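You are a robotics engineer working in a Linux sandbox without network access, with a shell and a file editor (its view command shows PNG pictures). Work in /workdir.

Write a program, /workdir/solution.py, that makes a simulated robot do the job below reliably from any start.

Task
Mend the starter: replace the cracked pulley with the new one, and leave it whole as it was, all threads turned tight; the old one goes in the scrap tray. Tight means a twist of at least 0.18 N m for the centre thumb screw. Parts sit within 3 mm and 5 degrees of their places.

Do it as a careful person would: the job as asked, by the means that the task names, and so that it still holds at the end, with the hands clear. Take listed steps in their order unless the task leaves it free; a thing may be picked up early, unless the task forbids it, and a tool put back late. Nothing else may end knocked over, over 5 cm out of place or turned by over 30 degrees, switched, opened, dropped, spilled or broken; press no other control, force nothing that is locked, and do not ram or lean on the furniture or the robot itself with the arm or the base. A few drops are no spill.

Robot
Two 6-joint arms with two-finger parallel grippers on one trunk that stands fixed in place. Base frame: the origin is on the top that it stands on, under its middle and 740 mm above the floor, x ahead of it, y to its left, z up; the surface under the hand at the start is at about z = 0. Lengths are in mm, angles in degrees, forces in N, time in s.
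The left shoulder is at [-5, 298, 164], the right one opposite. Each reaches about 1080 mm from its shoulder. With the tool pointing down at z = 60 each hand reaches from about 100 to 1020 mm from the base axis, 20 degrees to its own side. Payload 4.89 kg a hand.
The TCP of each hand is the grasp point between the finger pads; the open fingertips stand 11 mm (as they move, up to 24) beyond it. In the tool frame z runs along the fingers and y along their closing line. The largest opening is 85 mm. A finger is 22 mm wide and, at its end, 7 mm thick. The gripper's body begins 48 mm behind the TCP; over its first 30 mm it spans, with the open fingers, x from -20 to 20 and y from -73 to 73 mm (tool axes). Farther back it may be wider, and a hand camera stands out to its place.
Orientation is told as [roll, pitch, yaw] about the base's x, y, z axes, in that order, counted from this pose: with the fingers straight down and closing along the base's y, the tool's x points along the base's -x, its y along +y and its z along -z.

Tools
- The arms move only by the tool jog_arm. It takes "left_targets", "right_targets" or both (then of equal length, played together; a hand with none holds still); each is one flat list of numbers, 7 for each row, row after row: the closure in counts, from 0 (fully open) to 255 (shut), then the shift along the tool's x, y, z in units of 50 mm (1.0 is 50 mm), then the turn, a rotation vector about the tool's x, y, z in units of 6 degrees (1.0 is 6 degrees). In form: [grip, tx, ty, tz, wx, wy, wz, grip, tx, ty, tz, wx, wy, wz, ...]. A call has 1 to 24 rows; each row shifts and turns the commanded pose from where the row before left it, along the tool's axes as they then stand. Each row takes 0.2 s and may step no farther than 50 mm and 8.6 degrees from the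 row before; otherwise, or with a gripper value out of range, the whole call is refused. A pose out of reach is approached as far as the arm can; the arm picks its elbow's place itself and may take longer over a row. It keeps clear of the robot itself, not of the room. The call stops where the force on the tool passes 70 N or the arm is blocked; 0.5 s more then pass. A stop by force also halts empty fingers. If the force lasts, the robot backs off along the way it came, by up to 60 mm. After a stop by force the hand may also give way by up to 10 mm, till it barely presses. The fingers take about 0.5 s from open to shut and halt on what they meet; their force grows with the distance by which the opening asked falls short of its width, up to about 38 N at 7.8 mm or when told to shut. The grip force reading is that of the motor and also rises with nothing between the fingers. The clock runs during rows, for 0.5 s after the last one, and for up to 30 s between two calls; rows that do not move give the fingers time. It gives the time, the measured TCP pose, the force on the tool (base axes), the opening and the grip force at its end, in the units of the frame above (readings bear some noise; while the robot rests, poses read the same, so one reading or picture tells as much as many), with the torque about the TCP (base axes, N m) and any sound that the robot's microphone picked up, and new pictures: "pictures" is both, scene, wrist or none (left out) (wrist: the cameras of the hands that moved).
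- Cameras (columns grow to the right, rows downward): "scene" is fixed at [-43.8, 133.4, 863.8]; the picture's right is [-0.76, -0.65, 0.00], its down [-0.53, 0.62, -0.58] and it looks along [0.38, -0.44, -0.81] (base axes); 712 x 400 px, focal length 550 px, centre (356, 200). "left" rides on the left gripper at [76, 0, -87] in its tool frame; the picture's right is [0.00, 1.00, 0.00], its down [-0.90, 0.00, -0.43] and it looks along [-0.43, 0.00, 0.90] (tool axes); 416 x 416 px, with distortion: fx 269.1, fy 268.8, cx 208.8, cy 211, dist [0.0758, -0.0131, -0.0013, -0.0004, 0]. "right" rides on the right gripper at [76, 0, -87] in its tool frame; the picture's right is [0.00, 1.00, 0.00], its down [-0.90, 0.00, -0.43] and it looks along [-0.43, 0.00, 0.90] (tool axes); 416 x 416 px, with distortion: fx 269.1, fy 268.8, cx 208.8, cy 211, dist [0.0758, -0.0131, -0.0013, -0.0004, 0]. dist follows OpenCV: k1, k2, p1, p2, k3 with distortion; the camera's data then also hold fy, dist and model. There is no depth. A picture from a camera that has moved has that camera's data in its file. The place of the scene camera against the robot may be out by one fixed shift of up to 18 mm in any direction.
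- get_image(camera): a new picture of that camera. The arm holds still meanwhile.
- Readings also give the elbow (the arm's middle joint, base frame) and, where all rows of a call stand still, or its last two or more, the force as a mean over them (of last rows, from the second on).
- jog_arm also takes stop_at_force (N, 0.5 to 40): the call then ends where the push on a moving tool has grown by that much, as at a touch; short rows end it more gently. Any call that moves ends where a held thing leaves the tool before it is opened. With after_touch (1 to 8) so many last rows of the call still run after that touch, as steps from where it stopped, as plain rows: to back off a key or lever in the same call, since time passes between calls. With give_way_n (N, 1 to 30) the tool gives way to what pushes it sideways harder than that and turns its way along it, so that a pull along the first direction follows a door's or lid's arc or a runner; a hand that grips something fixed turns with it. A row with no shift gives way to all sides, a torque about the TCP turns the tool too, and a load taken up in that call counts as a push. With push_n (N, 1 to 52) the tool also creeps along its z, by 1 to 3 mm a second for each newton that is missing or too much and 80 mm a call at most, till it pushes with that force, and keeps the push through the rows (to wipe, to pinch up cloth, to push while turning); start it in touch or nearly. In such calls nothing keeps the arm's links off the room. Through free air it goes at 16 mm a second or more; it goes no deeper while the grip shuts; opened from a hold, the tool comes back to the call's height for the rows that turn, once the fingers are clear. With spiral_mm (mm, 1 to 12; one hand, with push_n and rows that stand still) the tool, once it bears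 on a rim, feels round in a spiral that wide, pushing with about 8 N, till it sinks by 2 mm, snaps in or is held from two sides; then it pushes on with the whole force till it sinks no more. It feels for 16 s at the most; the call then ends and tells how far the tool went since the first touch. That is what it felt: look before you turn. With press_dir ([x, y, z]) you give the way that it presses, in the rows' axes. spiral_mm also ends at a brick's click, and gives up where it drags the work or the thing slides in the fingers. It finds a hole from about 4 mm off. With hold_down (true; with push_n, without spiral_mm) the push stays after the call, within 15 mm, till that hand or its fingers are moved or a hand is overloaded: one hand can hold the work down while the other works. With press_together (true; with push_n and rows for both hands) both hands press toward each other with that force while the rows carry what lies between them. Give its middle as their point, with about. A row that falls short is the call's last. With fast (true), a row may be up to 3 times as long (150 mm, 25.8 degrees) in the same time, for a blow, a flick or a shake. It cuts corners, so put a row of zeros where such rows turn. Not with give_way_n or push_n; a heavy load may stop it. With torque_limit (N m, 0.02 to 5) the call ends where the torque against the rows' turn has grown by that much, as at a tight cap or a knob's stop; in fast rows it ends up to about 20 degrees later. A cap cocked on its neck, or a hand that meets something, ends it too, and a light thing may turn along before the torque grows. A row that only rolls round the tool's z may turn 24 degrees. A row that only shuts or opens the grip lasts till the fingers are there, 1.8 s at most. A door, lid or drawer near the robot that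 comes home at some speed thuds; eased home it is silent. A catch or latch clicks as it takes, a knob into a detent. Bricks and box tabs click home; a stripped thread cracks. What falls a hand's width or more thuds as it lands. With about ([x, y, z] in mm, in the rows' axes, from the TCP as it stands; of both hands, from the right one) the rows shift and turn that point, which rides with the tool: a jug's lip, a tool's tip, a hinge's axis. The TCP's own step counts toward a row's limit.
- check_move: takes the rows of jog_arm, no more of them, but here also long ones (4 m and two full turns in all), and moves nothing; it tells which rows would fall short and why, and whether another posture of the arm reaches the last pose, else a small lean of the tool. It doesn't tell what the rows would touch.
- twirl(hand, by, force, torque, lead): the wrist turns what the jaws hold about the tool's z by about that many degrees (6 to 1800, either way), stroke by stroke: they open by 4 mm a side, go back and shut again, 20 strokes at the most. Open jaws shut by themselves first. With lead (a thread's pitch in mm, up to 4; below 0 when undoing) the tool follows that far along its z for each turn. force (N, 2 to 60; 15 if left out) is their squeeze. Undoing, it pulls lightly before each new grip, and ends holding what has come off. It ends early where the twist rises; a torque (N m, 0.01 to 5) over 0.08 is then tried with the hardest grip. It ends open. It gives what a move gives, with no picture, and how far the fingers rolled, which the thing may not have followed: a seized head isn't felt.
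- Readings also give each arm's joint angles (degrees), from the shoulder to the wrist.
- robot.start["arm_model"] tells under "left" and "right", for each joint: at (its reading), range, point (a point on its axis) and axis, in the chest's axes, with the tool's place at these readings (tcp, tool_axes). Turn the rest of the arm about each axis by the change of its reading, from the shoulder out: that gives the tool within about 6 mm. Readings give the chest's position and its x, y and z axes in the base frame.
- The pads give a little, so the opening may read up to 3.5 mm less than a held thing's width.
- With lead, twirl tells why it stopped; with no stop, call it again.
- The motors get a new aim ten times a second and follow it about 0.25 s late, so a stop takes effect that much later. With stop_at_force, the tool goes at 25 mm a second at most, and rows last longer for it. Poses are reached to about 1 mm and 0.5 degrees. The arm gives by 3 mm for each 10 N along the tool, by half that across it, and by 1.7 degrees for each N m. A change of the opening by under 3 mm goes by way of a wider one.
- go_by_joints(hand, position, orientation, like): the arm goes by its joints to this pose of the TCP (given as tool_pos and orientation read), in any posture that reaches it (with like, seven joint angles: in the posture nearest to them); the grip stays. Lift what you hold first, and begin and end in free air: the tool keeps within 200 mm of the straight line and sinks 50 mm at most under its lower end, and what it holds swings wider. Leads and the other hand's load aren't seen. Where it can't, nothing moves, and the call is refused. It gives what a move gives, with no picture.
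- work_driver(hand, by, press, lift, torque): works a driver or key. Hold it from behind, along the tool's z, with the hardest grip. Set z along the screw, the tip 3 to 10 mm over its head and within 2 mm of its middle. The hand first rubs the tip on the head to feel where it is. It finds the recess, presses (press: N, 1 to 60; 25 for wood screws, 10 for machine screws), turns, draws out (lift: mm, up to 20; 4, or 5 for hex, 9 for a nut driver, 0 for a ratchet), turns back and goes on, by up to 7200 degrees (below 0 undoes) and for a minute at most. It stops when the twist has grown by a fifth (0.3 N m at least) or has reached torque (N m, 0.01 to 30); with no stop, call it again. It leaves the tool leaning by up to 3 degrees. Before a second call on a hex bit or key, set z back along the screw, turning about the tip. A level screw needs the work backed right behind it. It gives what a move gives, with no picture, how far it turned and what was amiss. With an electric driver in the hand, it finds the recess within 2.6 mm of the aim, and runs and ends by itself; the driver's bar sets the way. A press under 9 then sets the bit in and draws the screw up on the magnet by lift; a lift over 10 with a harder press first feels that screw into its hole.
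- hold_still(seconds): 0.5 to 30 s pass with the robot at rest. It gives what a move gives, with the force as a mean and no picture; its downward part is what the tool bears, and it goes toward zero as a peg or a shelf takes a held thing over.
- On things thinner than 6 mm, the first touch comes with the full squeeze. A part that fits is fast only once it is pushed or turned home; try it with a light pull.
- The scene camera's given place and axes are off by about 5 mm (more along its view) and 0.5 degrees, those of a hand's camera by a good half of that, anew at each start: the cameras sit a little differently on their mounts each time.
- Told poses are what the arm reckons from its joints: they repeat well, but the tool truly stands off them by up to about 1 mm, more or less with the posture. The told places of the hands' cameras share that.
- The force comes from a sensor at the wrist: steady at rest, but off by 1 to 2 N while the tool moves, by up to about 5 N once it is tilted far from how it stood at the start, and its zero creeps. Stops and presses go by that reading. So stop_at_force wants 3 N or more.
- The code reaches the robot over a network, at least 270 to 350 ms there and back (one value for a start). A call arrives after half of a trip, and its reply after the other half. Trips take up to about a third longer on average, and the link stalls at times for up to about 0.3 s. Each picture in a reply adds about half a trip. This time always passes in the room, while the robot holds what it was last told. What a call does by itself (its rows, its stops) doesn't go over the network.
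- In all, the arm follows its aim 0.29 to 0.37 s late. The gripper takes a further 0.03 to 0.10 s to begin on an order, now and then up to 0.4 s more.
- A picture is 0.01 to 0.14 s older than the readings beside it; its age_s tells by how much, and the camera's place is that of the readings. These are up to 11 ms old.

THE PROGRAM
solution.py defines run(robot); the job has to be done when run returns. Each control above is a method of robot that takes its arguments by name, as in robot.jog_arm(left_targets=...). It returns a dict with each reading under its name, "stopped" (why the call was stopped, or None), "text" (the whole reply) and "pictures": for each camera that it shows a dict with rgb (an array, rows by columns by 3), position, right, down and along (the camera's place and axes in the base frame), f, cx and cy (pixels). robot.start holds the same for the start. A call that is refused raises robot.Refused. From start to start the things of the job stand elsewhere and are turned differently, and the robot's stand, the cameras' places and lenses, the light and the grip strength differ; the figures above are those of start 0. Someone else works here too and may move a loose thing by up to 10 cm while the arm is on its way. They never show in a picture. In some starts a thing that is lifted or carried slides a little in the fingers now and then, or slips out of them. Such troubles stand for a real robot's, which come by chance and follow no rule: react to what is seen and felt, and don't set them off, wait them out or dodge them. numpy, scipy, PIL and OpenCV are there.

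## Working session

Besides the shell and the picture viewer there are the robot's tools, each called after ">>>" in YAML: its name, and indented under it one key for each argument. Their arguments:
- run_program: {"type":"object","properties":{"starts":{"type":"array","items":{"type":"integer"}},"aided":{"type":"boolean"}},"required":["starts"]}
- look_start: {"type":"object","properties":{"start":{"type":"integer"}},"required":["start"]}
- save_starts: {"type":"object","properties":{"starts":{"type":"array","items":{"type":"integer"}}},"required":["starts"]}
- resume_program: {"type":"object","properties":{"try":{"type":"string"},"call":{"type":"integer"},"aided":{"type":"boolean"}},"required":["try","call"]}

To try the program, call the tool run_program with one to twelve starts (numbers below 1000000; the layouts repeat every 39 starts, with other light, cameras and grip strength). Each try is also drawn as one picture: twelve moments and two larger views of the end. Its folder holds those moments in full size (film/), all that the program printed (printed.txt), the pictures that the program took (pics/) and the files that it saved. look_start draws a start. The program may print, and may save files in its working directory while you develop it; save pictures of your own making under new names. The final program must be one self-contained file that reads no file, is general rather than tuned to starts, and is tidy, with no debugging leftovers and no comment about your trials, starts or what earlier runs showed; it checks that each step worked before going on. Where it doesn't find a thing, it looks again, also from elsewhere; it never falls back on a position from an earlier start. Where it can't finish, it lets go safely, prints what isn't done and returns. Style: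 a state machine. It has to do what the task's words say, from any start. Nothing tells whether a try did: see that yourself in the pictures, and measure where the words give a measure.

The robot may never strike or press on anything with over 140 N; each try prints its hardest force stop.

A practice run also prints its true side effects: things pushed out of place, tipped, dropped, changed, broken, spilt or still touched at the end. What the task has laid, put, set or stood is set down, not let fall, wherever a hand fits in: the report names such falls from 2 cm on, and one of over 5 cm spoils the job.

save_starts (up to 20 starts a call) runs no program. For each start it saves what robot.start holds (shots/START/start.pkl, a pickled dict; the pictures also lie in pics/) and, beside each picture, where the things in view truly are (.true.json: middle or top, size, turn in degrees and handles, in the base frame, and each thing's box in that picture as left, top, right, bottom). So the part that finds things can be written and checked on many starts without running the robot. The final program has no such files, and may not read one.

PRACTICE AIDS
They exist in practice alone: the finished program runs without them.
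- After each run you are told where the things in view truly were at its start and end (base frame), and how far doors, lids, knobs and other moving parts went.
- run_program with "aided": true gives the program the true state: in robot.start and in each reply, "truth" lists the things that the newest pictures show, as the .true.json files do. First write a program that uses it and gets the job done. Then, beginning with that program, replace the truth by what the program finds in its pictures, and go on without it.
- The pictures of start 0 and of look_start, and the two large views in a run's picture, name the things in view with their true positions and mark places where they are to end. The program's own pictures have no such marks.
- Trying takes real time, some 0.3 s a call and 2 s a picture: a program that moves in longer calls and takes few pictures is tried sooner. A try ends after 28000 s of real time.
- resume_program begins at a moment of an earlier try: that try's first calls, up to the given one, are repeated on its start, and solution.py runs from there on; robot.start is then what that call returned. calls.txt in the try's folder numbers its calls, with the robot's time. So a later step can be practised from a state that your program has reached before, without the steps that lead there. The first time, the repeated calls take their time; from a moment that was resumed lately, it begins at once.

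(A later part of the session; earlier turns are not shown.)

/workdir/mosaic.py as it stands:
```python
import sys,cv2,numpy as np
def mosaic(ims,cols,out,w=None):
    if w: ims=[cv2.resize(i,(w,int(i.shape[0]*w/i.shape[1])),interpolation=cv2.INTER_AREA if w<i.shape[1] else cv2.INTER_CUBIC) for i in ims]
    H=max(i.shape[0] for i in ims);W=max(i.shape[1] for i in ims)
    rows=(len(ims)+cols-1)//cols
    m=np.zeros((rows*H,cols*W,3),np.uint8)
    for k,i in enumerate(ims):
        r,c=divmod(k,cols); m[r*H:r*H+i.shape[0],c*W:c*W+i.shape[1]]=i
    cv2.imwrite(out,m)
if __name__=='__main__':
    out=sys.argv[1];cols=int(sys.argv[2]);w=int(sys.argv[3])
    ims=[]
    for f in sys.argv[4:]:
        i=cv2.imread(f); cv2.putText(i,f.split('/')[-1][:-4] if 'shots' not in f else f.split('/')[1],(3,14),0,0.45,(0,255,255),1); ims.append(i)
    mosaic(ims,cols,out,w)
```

View /workdir/v/m1.png

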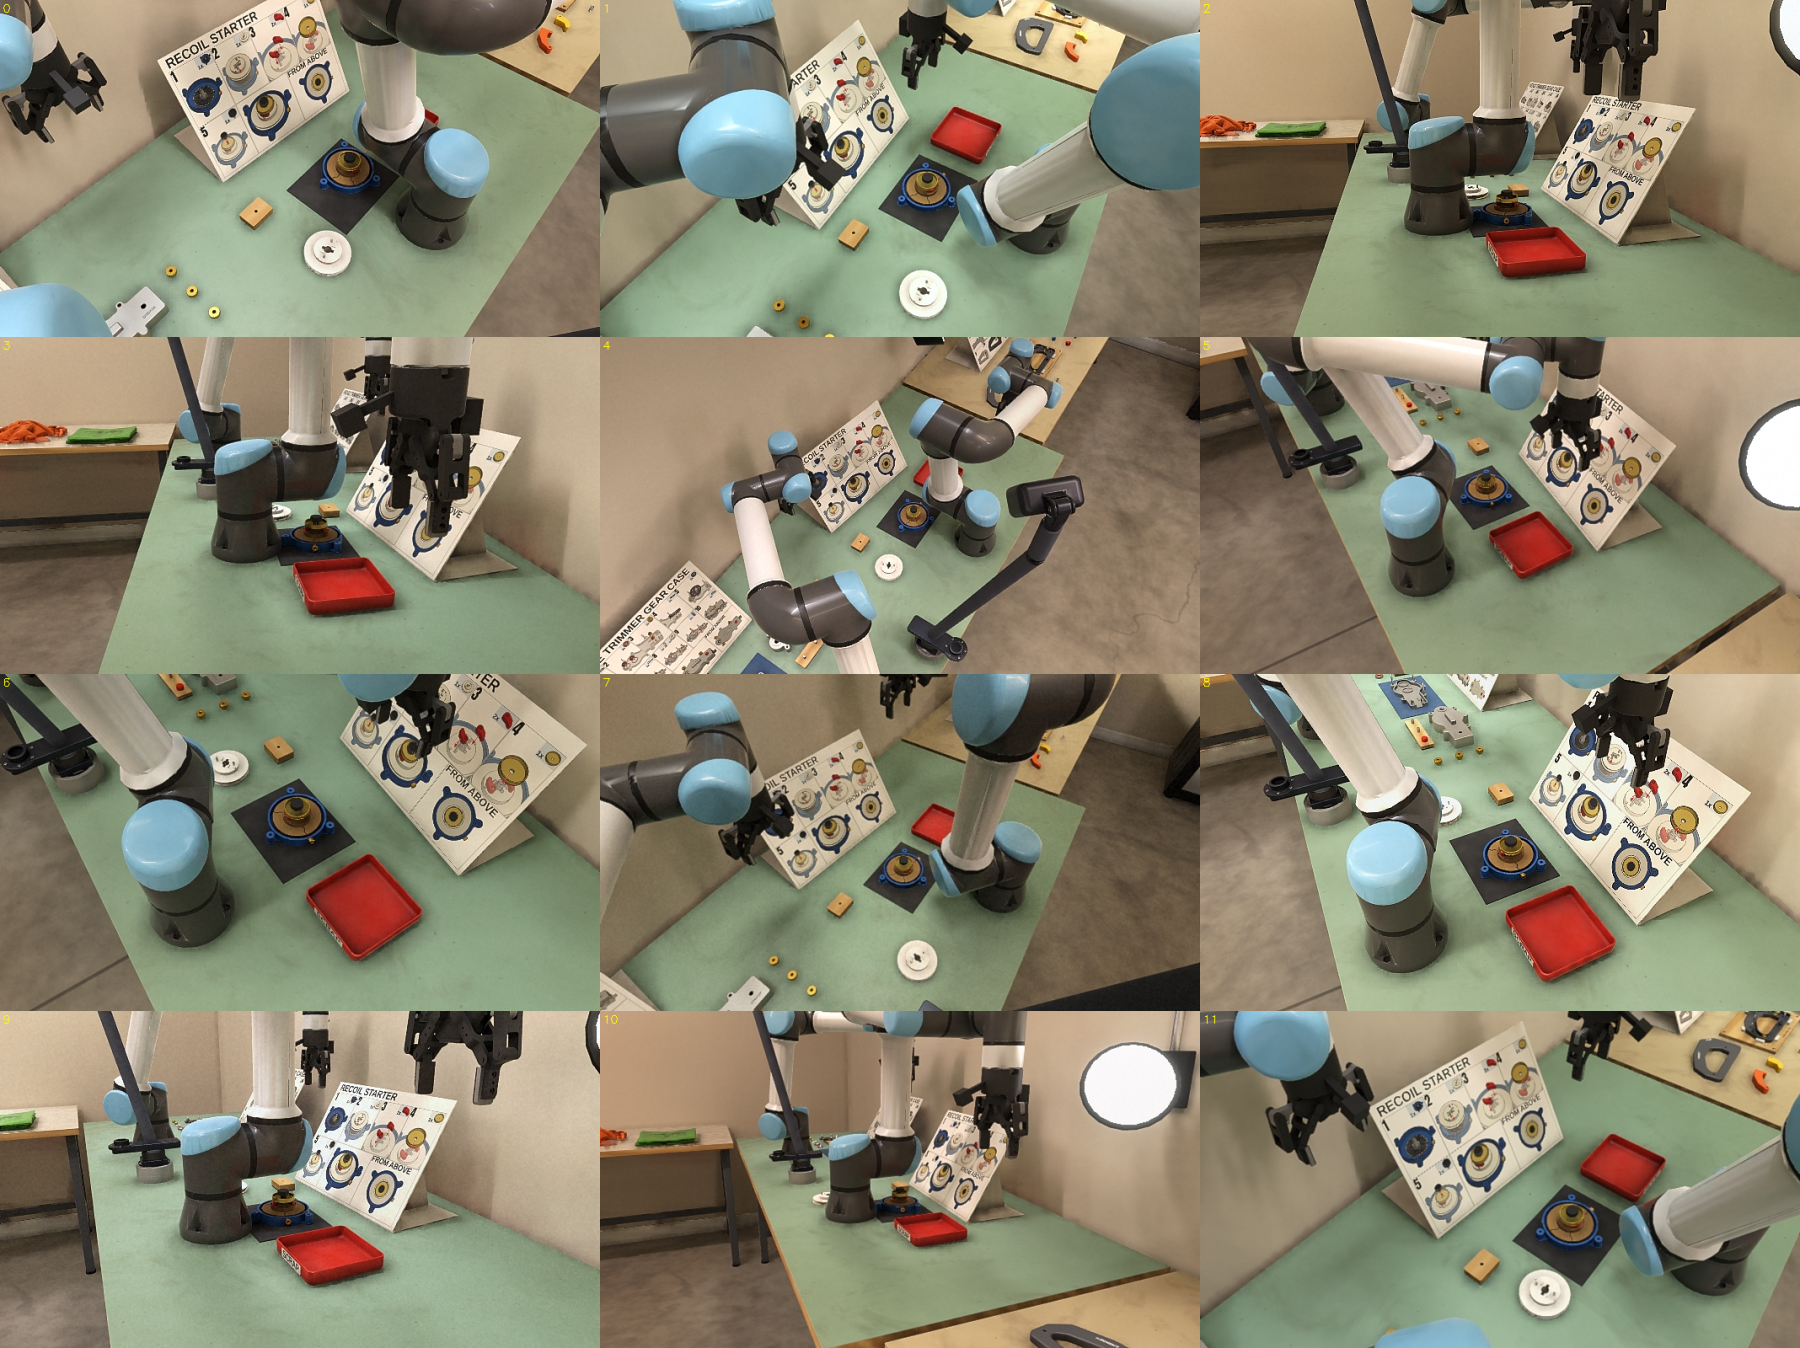

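```bash
cd /workdir; cat > lib.py <<'E'
import numpy as np, cv2, pickle, math
from scipy.spatial.transform import Rotation as Rot
R0=np.diag([-1.,1.,-1.])
def rpy2R(o): return Rot.from_euler('xyz',o,degrees=True).as_matrix()@R0
def R2rpy(R): return Rot.from_matrix(R@R0.T).as_euler('xyz',degrees=True)
def down(yaw,pitch=0,roll=0): return Rot.from_euler('z',yaw,degrees=True).as_matrix()@rpy2R([roll,pitch,0])
class H:
    def __init__(s,robot,hand):
        s.r=robot; s.h=hand; s.last=robot.start; s.g=0; s.n=0
    def pose(s):
        return np.array(s.last[s.h+'_tool_pos'],float), rpy2R(s.last[s.h+'_orientation'])
    def rows(s,p,R,step=40,astep=8,g=None,start=None):
        p0,Ra=start or s.pose(); g=s.g if g is None else g
        rv=Rot.from_matrix(Ra.T@R).as_rotvec()
        n=max(1,int(math.ceil(max(np.linalg.norm(np.array(p)-p0)/step,np.degrees(np.linalg.norm(rv))/astep))))
        out=[];Rc=Ra
        for i in range(n):
            d=Rc.T@(np.array(p)-p0)/n
            out.append([g,*(d/50),*(np.degrees(rv)/n/6)])
            Rc=Rc@Rot.from_rotvec(rv/n).as_matrix()
        return out
    def jog(s,rows,**k):
        k.setdefault('pictures','none')
        for i in range(0,len(rows),24):
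            s.last=s.r.jog_arm(**{s.h+'_targets':[float(x) for r in rows[i:i+24] for x in r]},**k)
            if s.last['stopped']: print('STOP',s.last['stopped']); break
        return s.last
    def move(s,p,R=None,step=40,astep=8,**k):
        if R is None: R=s.pose()[1]
        return s.jog(s.rows(p,R,step,astep),**k)
    def grip(s,g,**k):
        s.g=g; return s.jog([[g,0,0,0,0,0,0]],**k)
    def show(s,tag=''):
        l=s.last;h=s.h
        print(tag,'t',l['t'],'pos',l[h+'_tool_pos'],'ori',l[h+'_orientation'],'F',l[h+'_contact_force'],'M',l[h+'_moment'],'w',l[h+'_width'],'gf',l[h+'_gripper_force'],'q',l[h+'_joint angles'])
    def snap(s,name,cam=None):
        r=s.r.get_image(camera=cam or s.h)
        pic=r['pictures'][cam or s.h]
        pickle.dump(dict(pic=pic,pose=s.pose(),truth=r.get('truth'),hand=s.h),open(name+'.pkl','wb'))
        return r
def thing(truth,name):
    if isinstance(truth,dict): truth=truth['things']
    return [t for t in truth if t['name']==name]
E
cat > mk.sh <<'E'
#!/bin/bash
cat lib.py "$1" > solution.py
E
chmod +x mk.sh
cat > e1.py <<'E'
def run(robot):
    print(robot.start['truth'])
    print([a for a in dir(robot) if not a.startswith('_')])
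    r=H(robot,'right')
    r.show()
    r.move([400,-440,260],down(0,-20)); r.show()
    x=r.snap('leaf1'); print(x.keys(),x['text'])
    r.move([430,-330,230],down(0,-25)); r.show();r.snap('leaf2')
    r.move([430,-440,230],down(0,-25)); r.show();r.snap('leaf3')
    r.move([420,-250,200],down(0,-25)); r.show();r.snap('leaf4')
    r.move([315,-370,150],down(0)); r.show();r.snap('st1')
    r.move([315,-370,95],down(0)); r.show();r.snap('st2')
    r.move([370,-370,95],down(0)); r.show();r.snap('st3')
    r.move([330,-300,120],down(0)); r.show()
    r.move([199,-144,120],down(0)); r.show();r.snap('np1')
    r.move([199,-144,60],down(0)); r.show();r.snap('np2')
    r.move([260,-144,50],down(0)); r.show();r.snap('np3')
    r.move([395,-180,70],down(0)); r.show();r.snap('ss')
    print(r.last['text'])
E
./mk.sh e1.py
```

```text
(no output)
```

>>> run_program:
  starts: [1]
  aided: true

```text
start 1: the program ran to its end; ended at 26 s after 23 calls; force stops 0; side effects: none; picture: runs/005_start1/film.png
truly, at the start (base frame, mm): recoil starter housing middle [305.0, -370.0, 24.0], turned -90.0 degrees; new pulley middle [199.0, -144.0, 16.0], turned -171.0 degrees; starter pawl middle [333.0, -377.0, 39.0], turned -90.0 degrees; starter pawl middle [297.0, -363.0, 39.0], turned 90.0 degrees; friction plate middle [315.0, -370.0, 47.0], turned -90.0 degrees; centre thumb screw middle [315.0, -370.0, 50.0], turned -90.0 degrees; cracked pulley middle [315.0, -370.0, 28.0], turned -90.0 degrees; scrap top [310.0, -590.0, 4.0], turned -90.0 degrees; leaflet middle [572.0, -360.0, 133.0], turned -89.0 degrees; scrap tray middle [310.0, -590.0, 14.0], turned -90.0 degrees; case thumb nut middle [367.0, 25.0, 8.0], turned -90.0 degrees; case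 thumb nut middle [429.0, 25.0, 8.0], turned -90.0 degrees; screw stand middle [395.0, -180.0, 10.0], turned -90.0 degrees; case thumb nut middle [305.0, 25.0, 8.0], turned -90.0 degrees; grease stopper middle [305.0, 135.0, 17.0], turned -90.0 degrees; gear case cover middle [412.0, 177.0, 22.0], turned -90.0 degrees
truly, at the end (base frame, mm): recoil starter housing middle [305.0, -370.0, 24.0], turned -90.0 degrees; new pulley middle [199.0, -144.0, 16.0], turned -171.0 degrees; cracked pulley middle [315.0, -370.0, 28.0], turned -90.0 degrees; scrap top [310.0, -590.0, 4.0], turned -90.0 degrees; screw stand middle [395.0, -180.0, 10.0], turned -90.0 degrees; case thumb nut middle [367.0, 25.0, 8.0], turned -90.0 degrees; case thumb nut middle [305.0, 25.0, 8.0], turned -90.0 degrees; case thumb nut middle [429.0, 25.0, 8.0], turned -90.0 degrees; leaflet middle [572.0, -360.0, 133.0], turned -89.0 degrees; grease stopper middle [305.0, 135.0, 17.0], turned -90.0 degrees; gear case cover middle [412.0, 177.0, 22.0], turned -90.0 degrees; dowel pin middle [305.0, 190.0, 16.0], turned -90.0 degrees; pin block middle [305.0, 190.0, 7.0], turned -90.0 degrees; scrap tray middle [310.0, -590.0, 14.0], turned -90.0 degrees
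0.5, 0.0, 138.6, 132.7, 85.5, -9.0]
 t 5.9 pos [429.8, -440.4, 229.7] ori [0.0, -25.1, 0.3] F [-1.6, 0.3, 1.6] M [-0.05, -0.14, 0.01] w 85.2 gf 0.0 q [-34.5, -34.4, 0.0, 139.4, 126.1, 75.9, -32.3]
 t 8.7 pos [420.5, -249.3, 199.4] ori [-0.3, -24.8, 0.1] F [-1.2, -0.5, 0.9] M [0.07, -0.13, 0.03] w 85.2 gf 0.1 q [8.0, -21.8, 0.0, 139.4, 142.1, 93.6, 7.2]
 t 11.3 pos [315.5, -369.2, 149.8] ori [0.1, -0.3, -0.2] F [0.0, 0.1, -0.3] M [-0.04, 0.03, 0.01] w 85.2 gf 0.0 q [-19.9, -36.6, 0.0, 143.5, 107.1, 89.8, -19.7]
 t 13.2 pos [314.1, -370.7, 95.7] ori [0.0, 0.1, -0.2] F [0.0, 0.0, -0.2] M [-0.03, 0.0, 0.0] w 85.2 gf 0.0 q [-20.2, -31.5, 0.0, 150.2, 118.7, 90.0, -20.0]
 t 15.1 pos [370.3, -370.1, 94.1] ori [-0.1, 0.1, 0.3] F [-0.4, -0.2, -0.1] M [-0.01, -0.05, 0.01] w 85.2 gf 0.0 q [-16.0, -18.0, 0.0, 144.2, 126.2, 90.1, -16.3]
 t 17.3 pos [329.5, -300.0, 120.5] ori [0.0, 0.0, -0.2] F [0.0, -0.3, -0.4] M [0.04, 0.0, 0.01] w 85.2 gf 0.1 q [-3.0, -25.4, 0.0, 143.7, 118.3, 90.0, -2.8]
 t 19.5 pos [199.0, -144.6, 120.1] ori [0.0, -0.1, 0.2] F [0.0, -0.3, -0.1] M [0.04, 0.01, 0.01] w 85.2 gf 0.0 q [37.5, -22.5, 0.0, 142.3, 119.8, 90.1, 37.3]
 t 21.6 pos [199.0, -143.0, 60.7] ori [0.0, 0.2, -0.1] F [-0.1, -0.2, 0.2] M [0.01, -0.02, 0.0] w 85.2 gf 0.2 q [37.6, -13.7, 0.0, 148.1, 134.3, 89.9, 37.7]
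 t 23.5 pos [260.3, -144.6, 49.2] ori [0.0, 0.3, -0.1] F [-0.5, -0.2, 0.2] M [0.01, -0.08, 0.0] w 85.2 gf 0.0 q [30.7, -6.0, 0.0, 144.8, 138.5, 89.8, 30.8]
 t 25.8 pos [361.3, -170.8, 66.1] ori [0.0, -0.3, -0.1] F [-0.5, 0.1, -0.1] M [-0.04, -0.06, 0.01] w 85.2 gf 0.2 q [19.6, -0.9, 0.0, 136.8, 136.2, 90.1, 19.6]
t: 25.8
left_tool_pos: [383.7, -62.9, 321.5]
left_orientation: [0.0, -0.1, 0.0]
left_contact_force: [0.2, 0.2, 0.2]
left_moment: [0.0, 0.02, 0.0]
left_width: 85.2
left_gripper_force: 0.2
left_joint angles: [42.8, 10.0, 0.0, 82.8, 92.9, 90.0, 42.9]
left_elbow: [108.8, 365.0, 583.1]
right_tool_pos: [361.3, -170.8, 66.1]
right_orientation: [0.0, -0.3, -0.1]
right_contact_force: [-0.5, 0.1, -0.1]
right_moment: [-0.04, -0.06, 0.01]
right_width: 85.2
right_gripper_force: 0.2
right_joint angles: [19.6, -0.9, 0.0, 136.8, 136.2, 90.1, 19.6]
right_elbow: [51.0, -416.0, 589.0]
right hand out of reach, approached as far as the arm can: row 4 (row 4: the arm would meet the other arm; short by 35.0 mm and 0.0 degrees)
right joints allow a turn about the tool's z of: [150.0, -190.0]
chest position: [-0.1, 0.2, 163.8]
chest axes: [[1.0, 0.0, 0.0], [0.0, 1.0, 0.0], [0.0, 0.0, 1.0]]
```

```bash
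cd /workdir/runs/005_start1; ls . pics; head -c 3500 printed.txt | tail -c 1800; cat calls.txt | head -30; cd /workdir; python3 mosaic.py v/m.png 2 832 $(ls runs/005_start1/pics/*right.png | sed -n 2,5p);  ls runs/005_start1/pics/*right.png
```

```text
.:
calls.txt
film
film.png
leaf1.pkl
leaf2.pkl
leaf3.pkl
leaf4.pkl
np1.pkl
np2.pkl
np3.pkl
pics
printed.txt
solution.py
ss.pkl
st1.pkl
st2.pkl
st3.pkl

pics:
000_left.json
000_left.png
000_right.json
000_right.png
000_scene.json
000_scene.png
002_right.json
002_right.png
004_right.json
004_right.png
007_right.json
007_right.png
009_right.json
009_right.png
012_right.json
012_right.png
014_right.json
014_right.png
016_right.json
016_right.png
020_right.json
020_right.png
022_right.json
022_right.png
025_right.json
025_right.png
027_right.json
027_right.png
e': [60.0, 44.0, 20.0], 'yaw': -90.0, 'tilt': 0, 'foot_top_z': [0.0, 20.0]}, {'name': 'case thumb nut', 'centre': [305.0, 25.0, 8.0], 'size': [22.0, 22.0, 16.0], 'yaw': -90.0, 'tilt': 0, 'foot_top_z': [0.0, 16.0]}, {'name': 'grease stopper', 'centre': [305.0, 135.0, 17.0], 'size': [19.0, 19.0, 17.0], 'yaw': -90.0, 'tilt': 0, 'foot_top_z': [8.0, 25.0]}, {'name': 'gear case cover', 'centre': [412.0, 177.0, 22.0], 'size': [205.0, 110.0, 45.0], 'yaw': -90.0, 'tilt': 0, 'foot_top_z': [0.0, 45.0]}]
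['Refused', 'start']
 t 0.0 pos [403.1, -487.6, 250.0] ori [0.0, -0.1, 0.0] F [0.0, 0.0, 0.0] M [0.0, 0.0, 0.0] w 85.2 gf 0.1 q [-33.7, -22.7, 0.0, 122.1, 99.5, 90.0, -33.7]
 t 1.5 pos [400.0, -439.8, 259.4] ori [-0.2, -19.9, -0.1] F [-1.2, -0.5, 0.7] M [0.06, -0.16, 0.04] w 85.2 gf 0.0 q [-35.4, -38.6, 0.0, 134.1, 112.0, 78.8, -33.7]
dict_keys(['stopped', 'text', 'taken', 'truth', 'pictures']) taken
 t 3.8 pos [430.0, -329.9, 231.3] ori [0.3, -25.1, -0.1] F [-1.3, -0.8, 1.3] M [0.1, -0.14, 0.08] w 85.2 gf 0.1 q [-10.0, -30.5, 0.0, 138.6, 132.7, 85.5, -9.0]
 t 5.9 pos [429.8, -440.4, 229.7] ori [0.0, -25.1, 0.3] F [-1.6, 0.3, 1.6] M [-0.05, -0.14, 0.01] w 85.2 gf 0.0 q [-34.5, -34.4, 0.0, 139.4, 126.1, 75.9, -32.3]
 t 8.7 pos [420.5, -249.3, 199.4] ori [-0.3, -24.8, 0.1] F [-1.2, -0.5, 0.9] M [0.07, -0.13, 0.03] w 85.2 gf 0.1 q [8.0, -21.8, 0.0, 139.4, 142.1, 93.6, 7.2]
 t 11.3 pos [315.5, -369.2, 149.8] ori [0.1, -0.3, -0.2] F [0.0, 0.1, -0.3] M [-0.04, 0.03, 0.01] w 85.2 gf 0.0 q [-19.9, -36.6, 0.0, 143.5, 107.1, 89.8, -19.7]
 t 13.2 pos [314.1, -370.7, 95.7] ori [0.0, 0.1, -0.2] F [0.0, 0.0, -0.2] M [-0.03, 0.0, 0.0] w 85.2 gf 0.0 q [-20.2, -31.5, 0.0, 150.2, 118.7, 90.0, -20.0]
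 t 15.1 pos [370.3, -370.1, 94.1] ori [-0.1, 0.1, 0.3] F [-0.4, -0.2, -0.1] M [-0.01, -0.05, 0.01] w 1 1.5 s jog_arm
2 1.9 s get_image
3 3.8 s jog_arm
4 4.2 s get_image
5 5.9 s jog_arm
6 6.4 s get_image
7 8.7 s jog_arm
8 9.0 s get_image
9 11.3 s jog_arm
10 11.6 s get_image
11 13.2 s jog_arm
12 13.6 s get_image
13 15.1 s jog_arm
14 15.5 s get_image
15 17.3 s jog_arm
16 19.5 s jog_arm
17 19.9 s get_image
18 21.6 s jog_arm
19 21.9 s get_image
20 23.5 s jog_arm
21 23.8 s get_image
22 25.8 s jog_arm
23 26.2 s get_image
runs/005_start1/pics/000_right.png
runs/005_start1/pics/002_right.png
runs/005_start1/pics/004_right.png
runs/005_start1/pics/007_right.png
runs/005_start1/pics/009_right.png
runs/005_start1/pics/012_right.png
runs/005_start1/pics/014_right.png
runs/005_start1/pics/016_right.png
runs/005_start1/pics/020_right.png
runs/005_start1/pics/022_right.png
runs/005_start1/pics/025_right.png
runs/005_start1/pics/027_right.png
```

View /workdir/v/m.png

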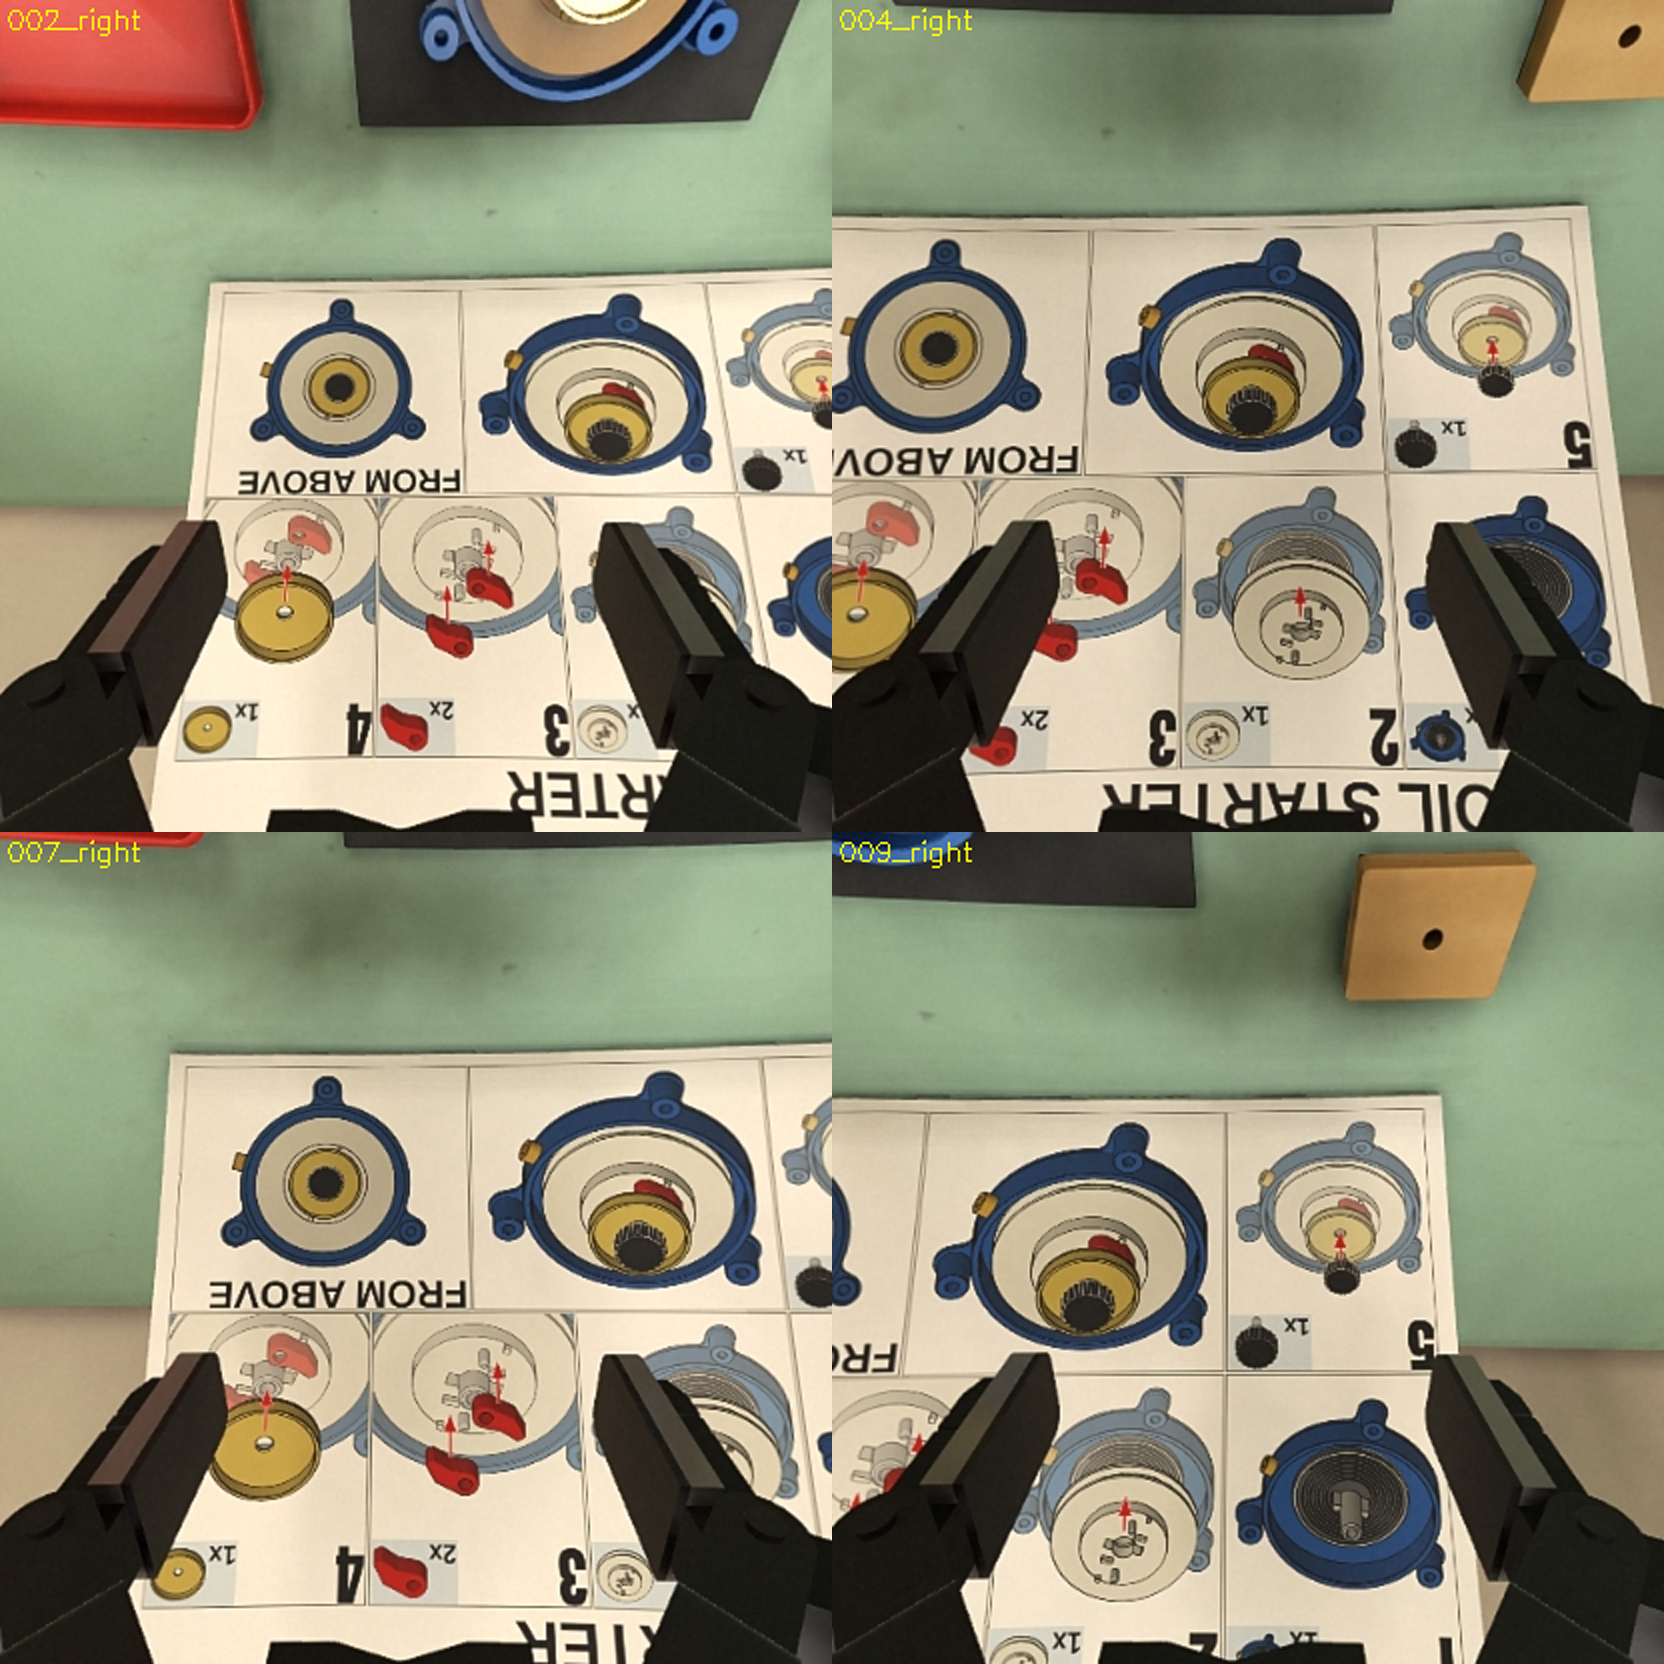

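```bash
cd /workdir; P=runs/005_start1/pics; python3 mosaic.py v/m.png 2 832 $P/014_right.png $P/016_right.png $P/022_right.png $P/025_right.png; grep -n "right hand\|out of" runs/005_start1/printed.txt | head
```

```text
34:right hand out of reach, approached as far as the arm can: row 4 (row 4: the arm would meet the other arm; short by 35.0 mm and 0.0 degrees)
```

View /workdir/v/m.png

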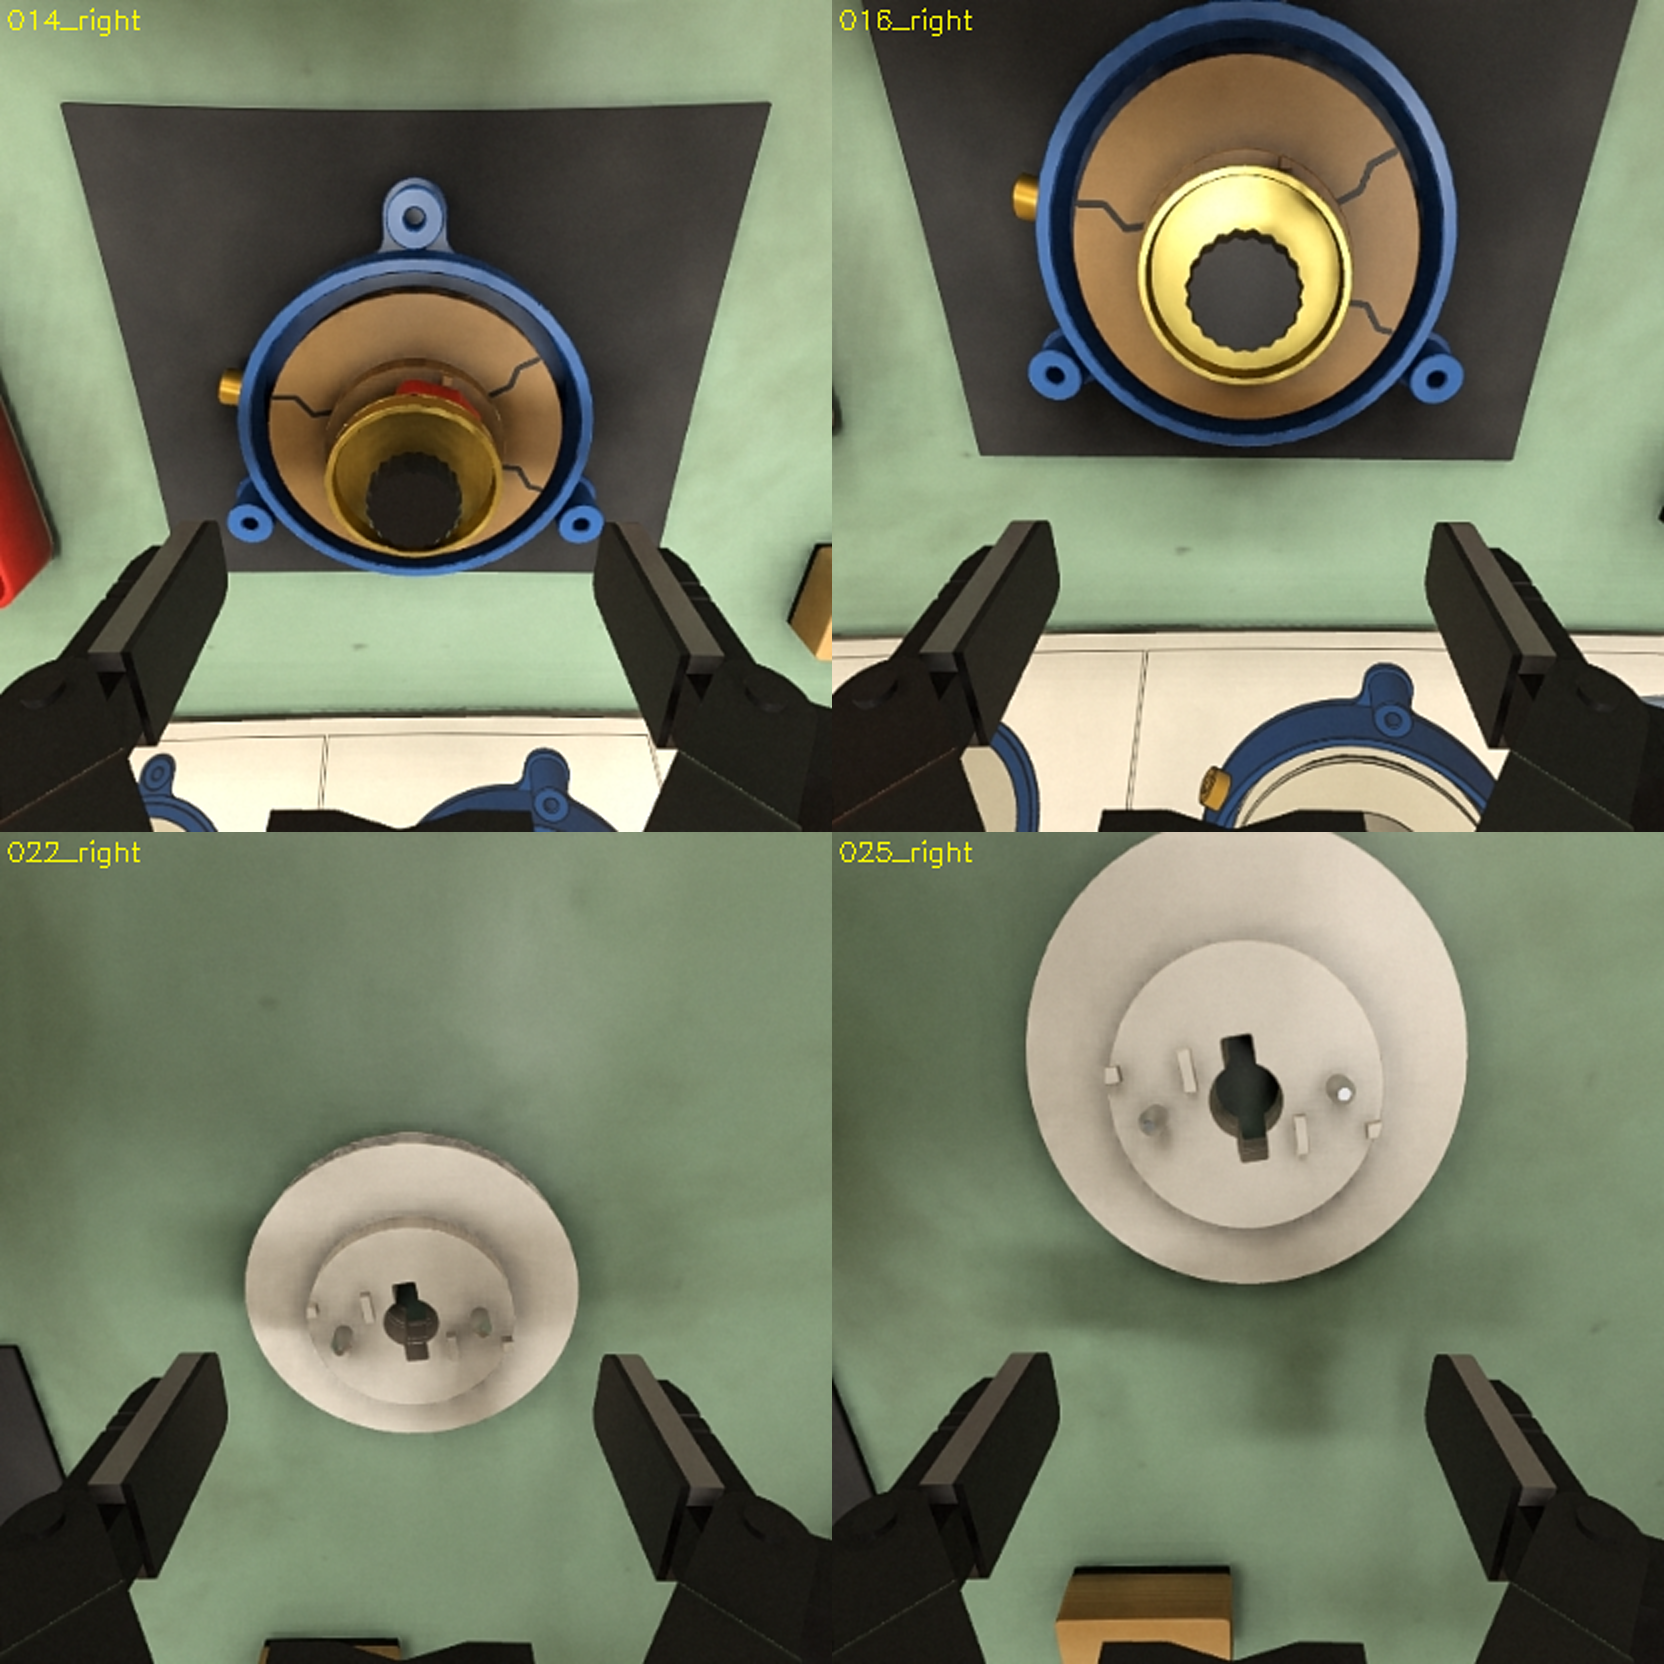

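```bash
cd /workdir; cat > e2.py <<'E'
def chk(h,p,R):
    p0,Ra=h.pose()
    rows=[]
    for (pp,RR) in zip(p,R):
        rv=Rot.from_matrix(Ra.T@RR).as_rotvec()
        rows.append([0,*(Ra.T@(np.array(pp)-p0)/50),*(np.degrees(rv)/6)])
        p0,Ra=np.array(pp,float),RR
    try:
        x=h.r.check_move(**{h.h+'_targets':[float(v) for r in rows for v in r]})
    except h.r.Refused as e:
        return 'REF '+str(e)
    return x
def run(robot):
    r=H(robot,'right'); l=H(robot,'left')
    x=chk(r,[[400,-600,250],[215,-420,200],[215,-420,45]],[down(0)]*3)
    print(x)
    r.move([400,-700,300]); r.move([400,-500,300]); r.show()
    for z in (150,90,45):
      for yaw in (-135,-90,-45,0,45,90,135,170):
        x=chk(r,[[400,-420,250],[400,-420,z],[300,-420,z],[260,-420,z],[215,-420,z]],[down(yaw/2)]+[down(yaw)]*4)
        print(z,yaw,x['text'] if isinstance(x,dict) else x)
E
./mk.sh e2.py
```

```text
(no output)
```

>>> run_program:
  starts: [2]

```text
start 2: the program ran to its end; ended at 15 s after 27 calls; force stops 0; side effects: none; picture: runs/006_start2/film.png
truly, at the start (base frame, mm): recoil starter housing middle [205.0, -420.0, 24.0], turned -90.0 degrees; new pulley middle [167.0, -213.0, 16.0], turned -118.0 degrees; starter pawl middle [233.0, -427.0, 39.0], turned -90.0 degrees; friction plate middle [215.0, -420.0, 47.0], turned -90.0 degrees; centre thumb screw middle [215.0, -420.0, 50.0], turned -90.0 degrees; cracked pulley middle [215.0, -420.0, 28.0], turned -90.0 degrees; scrap top [210.0, -640.0, 4.0], turned -90.0 degrees; scrap tray middle [210.0, -640.0, 14.0], turned -90.0 degrees; throttle lockout lever middle [68.0, -1186.0, 10.0], turned -84.0 degrees; upper handle shell middle [223.0, -1218.0, 7.0], turned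 -86.0 degrees
truly, at the end (base frame, mm): recoil starter housing middle [205.0, -420.0, 24.0], turned -90.0 degrees; new pulley middle [167.0, -213.0, 16.0], turned -118.0 degrees; starter pawl middle [233.0, -427.0, 39.0], turned -90.0 degrees; friction plate middle [215.0, -420.0, 47.0], turned -90.0 degrees; centre thumb screw middle [215.0, -420.0, 50.0], turned -90.0 degrees; cracked pulley middle [215.0, -420.0, 28.0], turned -90.0 degrees; scrap top [210.0, -640.0, 4.0], turned -90.0 degrees; leaflet middle [472.0, -412.0, 133.0], turned -87.0 degrees; scrap tray middle [210.0, -640.0, 14.0], turned -90.0 degrees; case thumb nut middle [329.0, -25.0, 8.0], turned -90.0 degrees; screw stand middle [295.0, -230.0, 10.0], turned -90.0 degrees; gear case cover middle [312.0, 127.0, 22.0], turned -90.0 degrees; case thumb nut middle [267.0, -25.0, 8.0], turned -90.0 degrees
 at its end (1 is at the shoulder); short by 5.0 mm and 0.0 degrees; no clear posture reaches the last pose from here; it does with the tool turned by [-11.0, 11.0, 0.0] degrees about the base axes)
90 170 right hand would fall short: row 2, 3, 4, 5 (row 2: joint 6 at its end (1 is at the shoulder); short by 32.0 mm and 17.0 degrees; no clear posture reaches the last pose from here; it does with the tool turned by [-9.0, 12.0, 0.0] degrees about the base axes)
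45 -135 right hand would fall short: row 4, 5 (row 4: the arm would meet the robot's body; short by 33.0 mm and 0.0 degrees; no clear posture reaches the last pose from here; it does with the tool turned by [-30.0, 0.0, 0.0] degrees about the base axes)
45 -90 right hand would fall short: row 4, 5 (row 4: the arm would meet the robot's body; short by 33.0 mm and 0.0 degrees; no clear posture reaches the last pose from here; it does with the tool turned by [0.0, 30.0, 0.0] degrees about the base axes)
45 -45 right hand would fall short: row 4, 5 (row 4: the arm would meet the robot's body; short by 33.0 mm and 0.0 degrees; no clear posture reaches the last pose from here; it does with the tool turned by [-21.0, 21.0, 0.0] degrees about the base axes)
45 0 right hand would fall short: row 4, 5 (row 4: the arm would meet the robot's body; short by 33.0 mm and 0.0 degrees; no clear posture reaches the last pose from here; it does with the tool turned by [-21.0, 21.0, 0.0] degrees about the base axes)
45 45 right hand would fall short: row 4, 5 (row 4: the arm would meet the robot's body; short by 33.0 mm and 0.0 degrees; no clear posture reaches the last pose from here; it does with the tool turned by [-21.0, 21.0, 0.0] degrees about the base axes)
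45 90 right hand would fall short: row 4, 5 (row 4: the arm would meet the robot's body; short by 33.0 mm and 0.0 degrees; no clear posture reaches the last pose from here; it does with the tool turned by [-21.0, 21.0, 0.0] degrees about the base axes)
45 135 right hand would fall short: row 4, 5 (row 4: the arm would meet the robot's body; short by 33.0 mm and 0.0 degrees; no clear posture reaches the last pose from here; it does with the tool turned by [0.0, 15.0, 0.0] degrees about the base axes)
45 170 right hand would fall short: row 2, 3, 4, 5 (row 2: joint 6 at its end (1 is at the shoulder); short by 41.0 mm and 17.0 degrees; no clear posture reaches the last pose from here; it does with the tool turned by [3.0, 15.0, 0.0] degrees about the base axes)
```

```bash
cd /workdir; cut -c1-330 runs/006_start2/printed.txt | head -20
```

```text
{'stopped': None, 'text': "right hand would fall short: row 2, 3 (row 2: the arm would meet the robot's body; short by 40.0 mm and 0.0 degrees; no clear posture reaches the last pose from here; it does with the tool turned by [-21.0, 21.0, 0.0] degrees about the base axes)", 'right hand would fall short': "row 2, 3 (row 2: the a
 t 5.0 pos [399.7, -500.8, 299.9] ori [-0.2, 0.1, 0.0] F [-0.1, -0.7, 0.4] M [0.1, -0.03, 0.0] w 85.2 gf 0.0 q [-35.8, -23.4, 0.0, 115.2, 91.8, 90.2, -35.8]
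150 -135 right hand would fall short: row 4, 5 (row 4: the arm would meet the robot's body; short by 9.0 mm and 0.0 degrees; no clear posture reaches the last pose from here; it does with the tool turned by [-30.0, 0.0, 0.0] degrees about the base axes)
150 -90 right hand would fall short: row 5 (row 5: the arm would meet the robot's body; short by 34.0 mm and 0.0 degrees; no clear posture reaches the last pose from here; it does with the tool turned by [0.0, 15.0, 0.0] degrees about the base axes)
150 -45 right hand would fall short: row 5 (row 5: the arm would meet the robot's body; short by 34.0 mm and 0.0 degrees; no clear posture reaches the last pose from here; it does with the tool turned by [-11.0, 11.0, 0.0] degrees about the base axes)
150 0 right hand would fall short: row 5 (row 5: the arm would meet the robot's body; short by 35.0 mm and 0.0 degrees; no clear posture reaches the last pose from here; it does with the tool turned by [-11.0, 11.0, 0.0] degrees about the base axes)
150 45 right hand would fall short: row 4, 5 (row 4: the arm would meet the robot's body; short by 9.0 mm and 0.0 degrees; no clear posture reaches the last pose from here; it does with the tool turned by [-30.0, 0.0, 0.0] degrees about the base axes)
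150 90 right hand would fall short: row 5 (row 5: the arm would meet the robot's body; short by 34.0 mm and 0.0 degrees; no clear posture reaches the last pose from here; it does with the tool turned by [-11.0, 11.0, 0.0] degrees about the base axes)
150 135 right hand would fall short: row 4, 5 (row 4: joint 6 at its end (1 is at the shoulder); short by 5.0 mm and 0.0 degrees; no clear posture reaches the last pose from here; it does with the tool turned by [-15.0, 0.0, 0.0] degrees about the base axes)
150 170 right hand would fall short: row 2, 3, 4, 5 (row 2: joint 6 at its end (1 is at the shoulder); short by 20.0 mm and 17.0 degrees; no clear posture reaches the last pose from here; it does with the tool turned by [-15.0, 3.0, 0.0] degrees about the base axes)
90 -135 right hand would fall short: row 4, 5 (row 4: the arm would meet the robot's body; short by 10.0 mm and 0.0 degrees; no clear posture reaches the last pose from here; it does with the tool turned by [-21.0, 21.0, 0.0] degrees about the base axes)
90 -90 right hand would fall short: row 5 (row 5: the arm would meet the robot's body; short by 38.0 mm and 0.0 degrees; no clear posture reaches the last pose from here; it does with the tool turned by [-11.0, 11.0, 0.0] degrees about the base axes)
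90 -45 right hand would fall short: row 4, 5 (row 4: the arm would meet the robot's body; short by 24.0 mm and 0.0 degrees; no clear posture reaches the last pose from here; it does with the tool turned by [-21.0, 21.0, 0.0] degrees about the base axes)
90 0 right hand would fall short: row 5 (row 5: the arm would meet the robot's body; short by 39.0 mm and 0.0 degrees; no clear posture reaches the last pose from here; it does with the tool turned by [-21.0, 21.0, 0.0] degrees about the base axes)
90 45 right hand would fall short: row 4, 5 (row 4: the arm would meet the robot's body; short by 10.0 mm and 0.0 degrees; no clear posture reaches the last pose from here; it does with the tool turned by [-21.0, 21.0, 0.0] degrees about the base axes)
90 90 right hand would fall short: row 5 (row 5: the arm would meet the robot's body; short by 38.0 mm and 0.0 degrees; no clear posture reaches the last pose from here; it does with the tool turned by [-11.0, 11.0, 0.0] degrees about the base axes)
90 135 right hand would fall short: row 4, 5 (row 4: joint 6 at its end (1 is at the shoulder); short by 5.0 mm and 0.0 degrees; no clear posture reaches the last pose from here; it does with the tool turned by [-11.0, 11.0, 0.0] degrees about the base axes)
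90 170 right hand would fall short: row 2, 3, 4, 5 (row 2: joint 6 at its end (1 is at the shoulder); short by 32.0 mm and 17.0 degrees; no clear posture reaches the last pose from here; it does with the tool turned by [-9.0, 12.0, 0.0] degrees about the base axes)
45 -135 right hand would fall short: row 4, 5 (row 4: the arm would meet the robot's body; short by 33.0 mm and 0.0 degrees; no clear posture reaches the last pose from here; it does with the tool turned by [-30.0, 0.0, 0.0] degrees about the base axes)
45 -90 right hand would fall short: row 4, 5 (row 4: the arm would meet the robot's body; short by 33.0 mm and 0.0 degrees; no clear posture reaches the last pose from here; it does with the tool turned by [0.0, 30.0, 0.0] degrees about the base axes)
```

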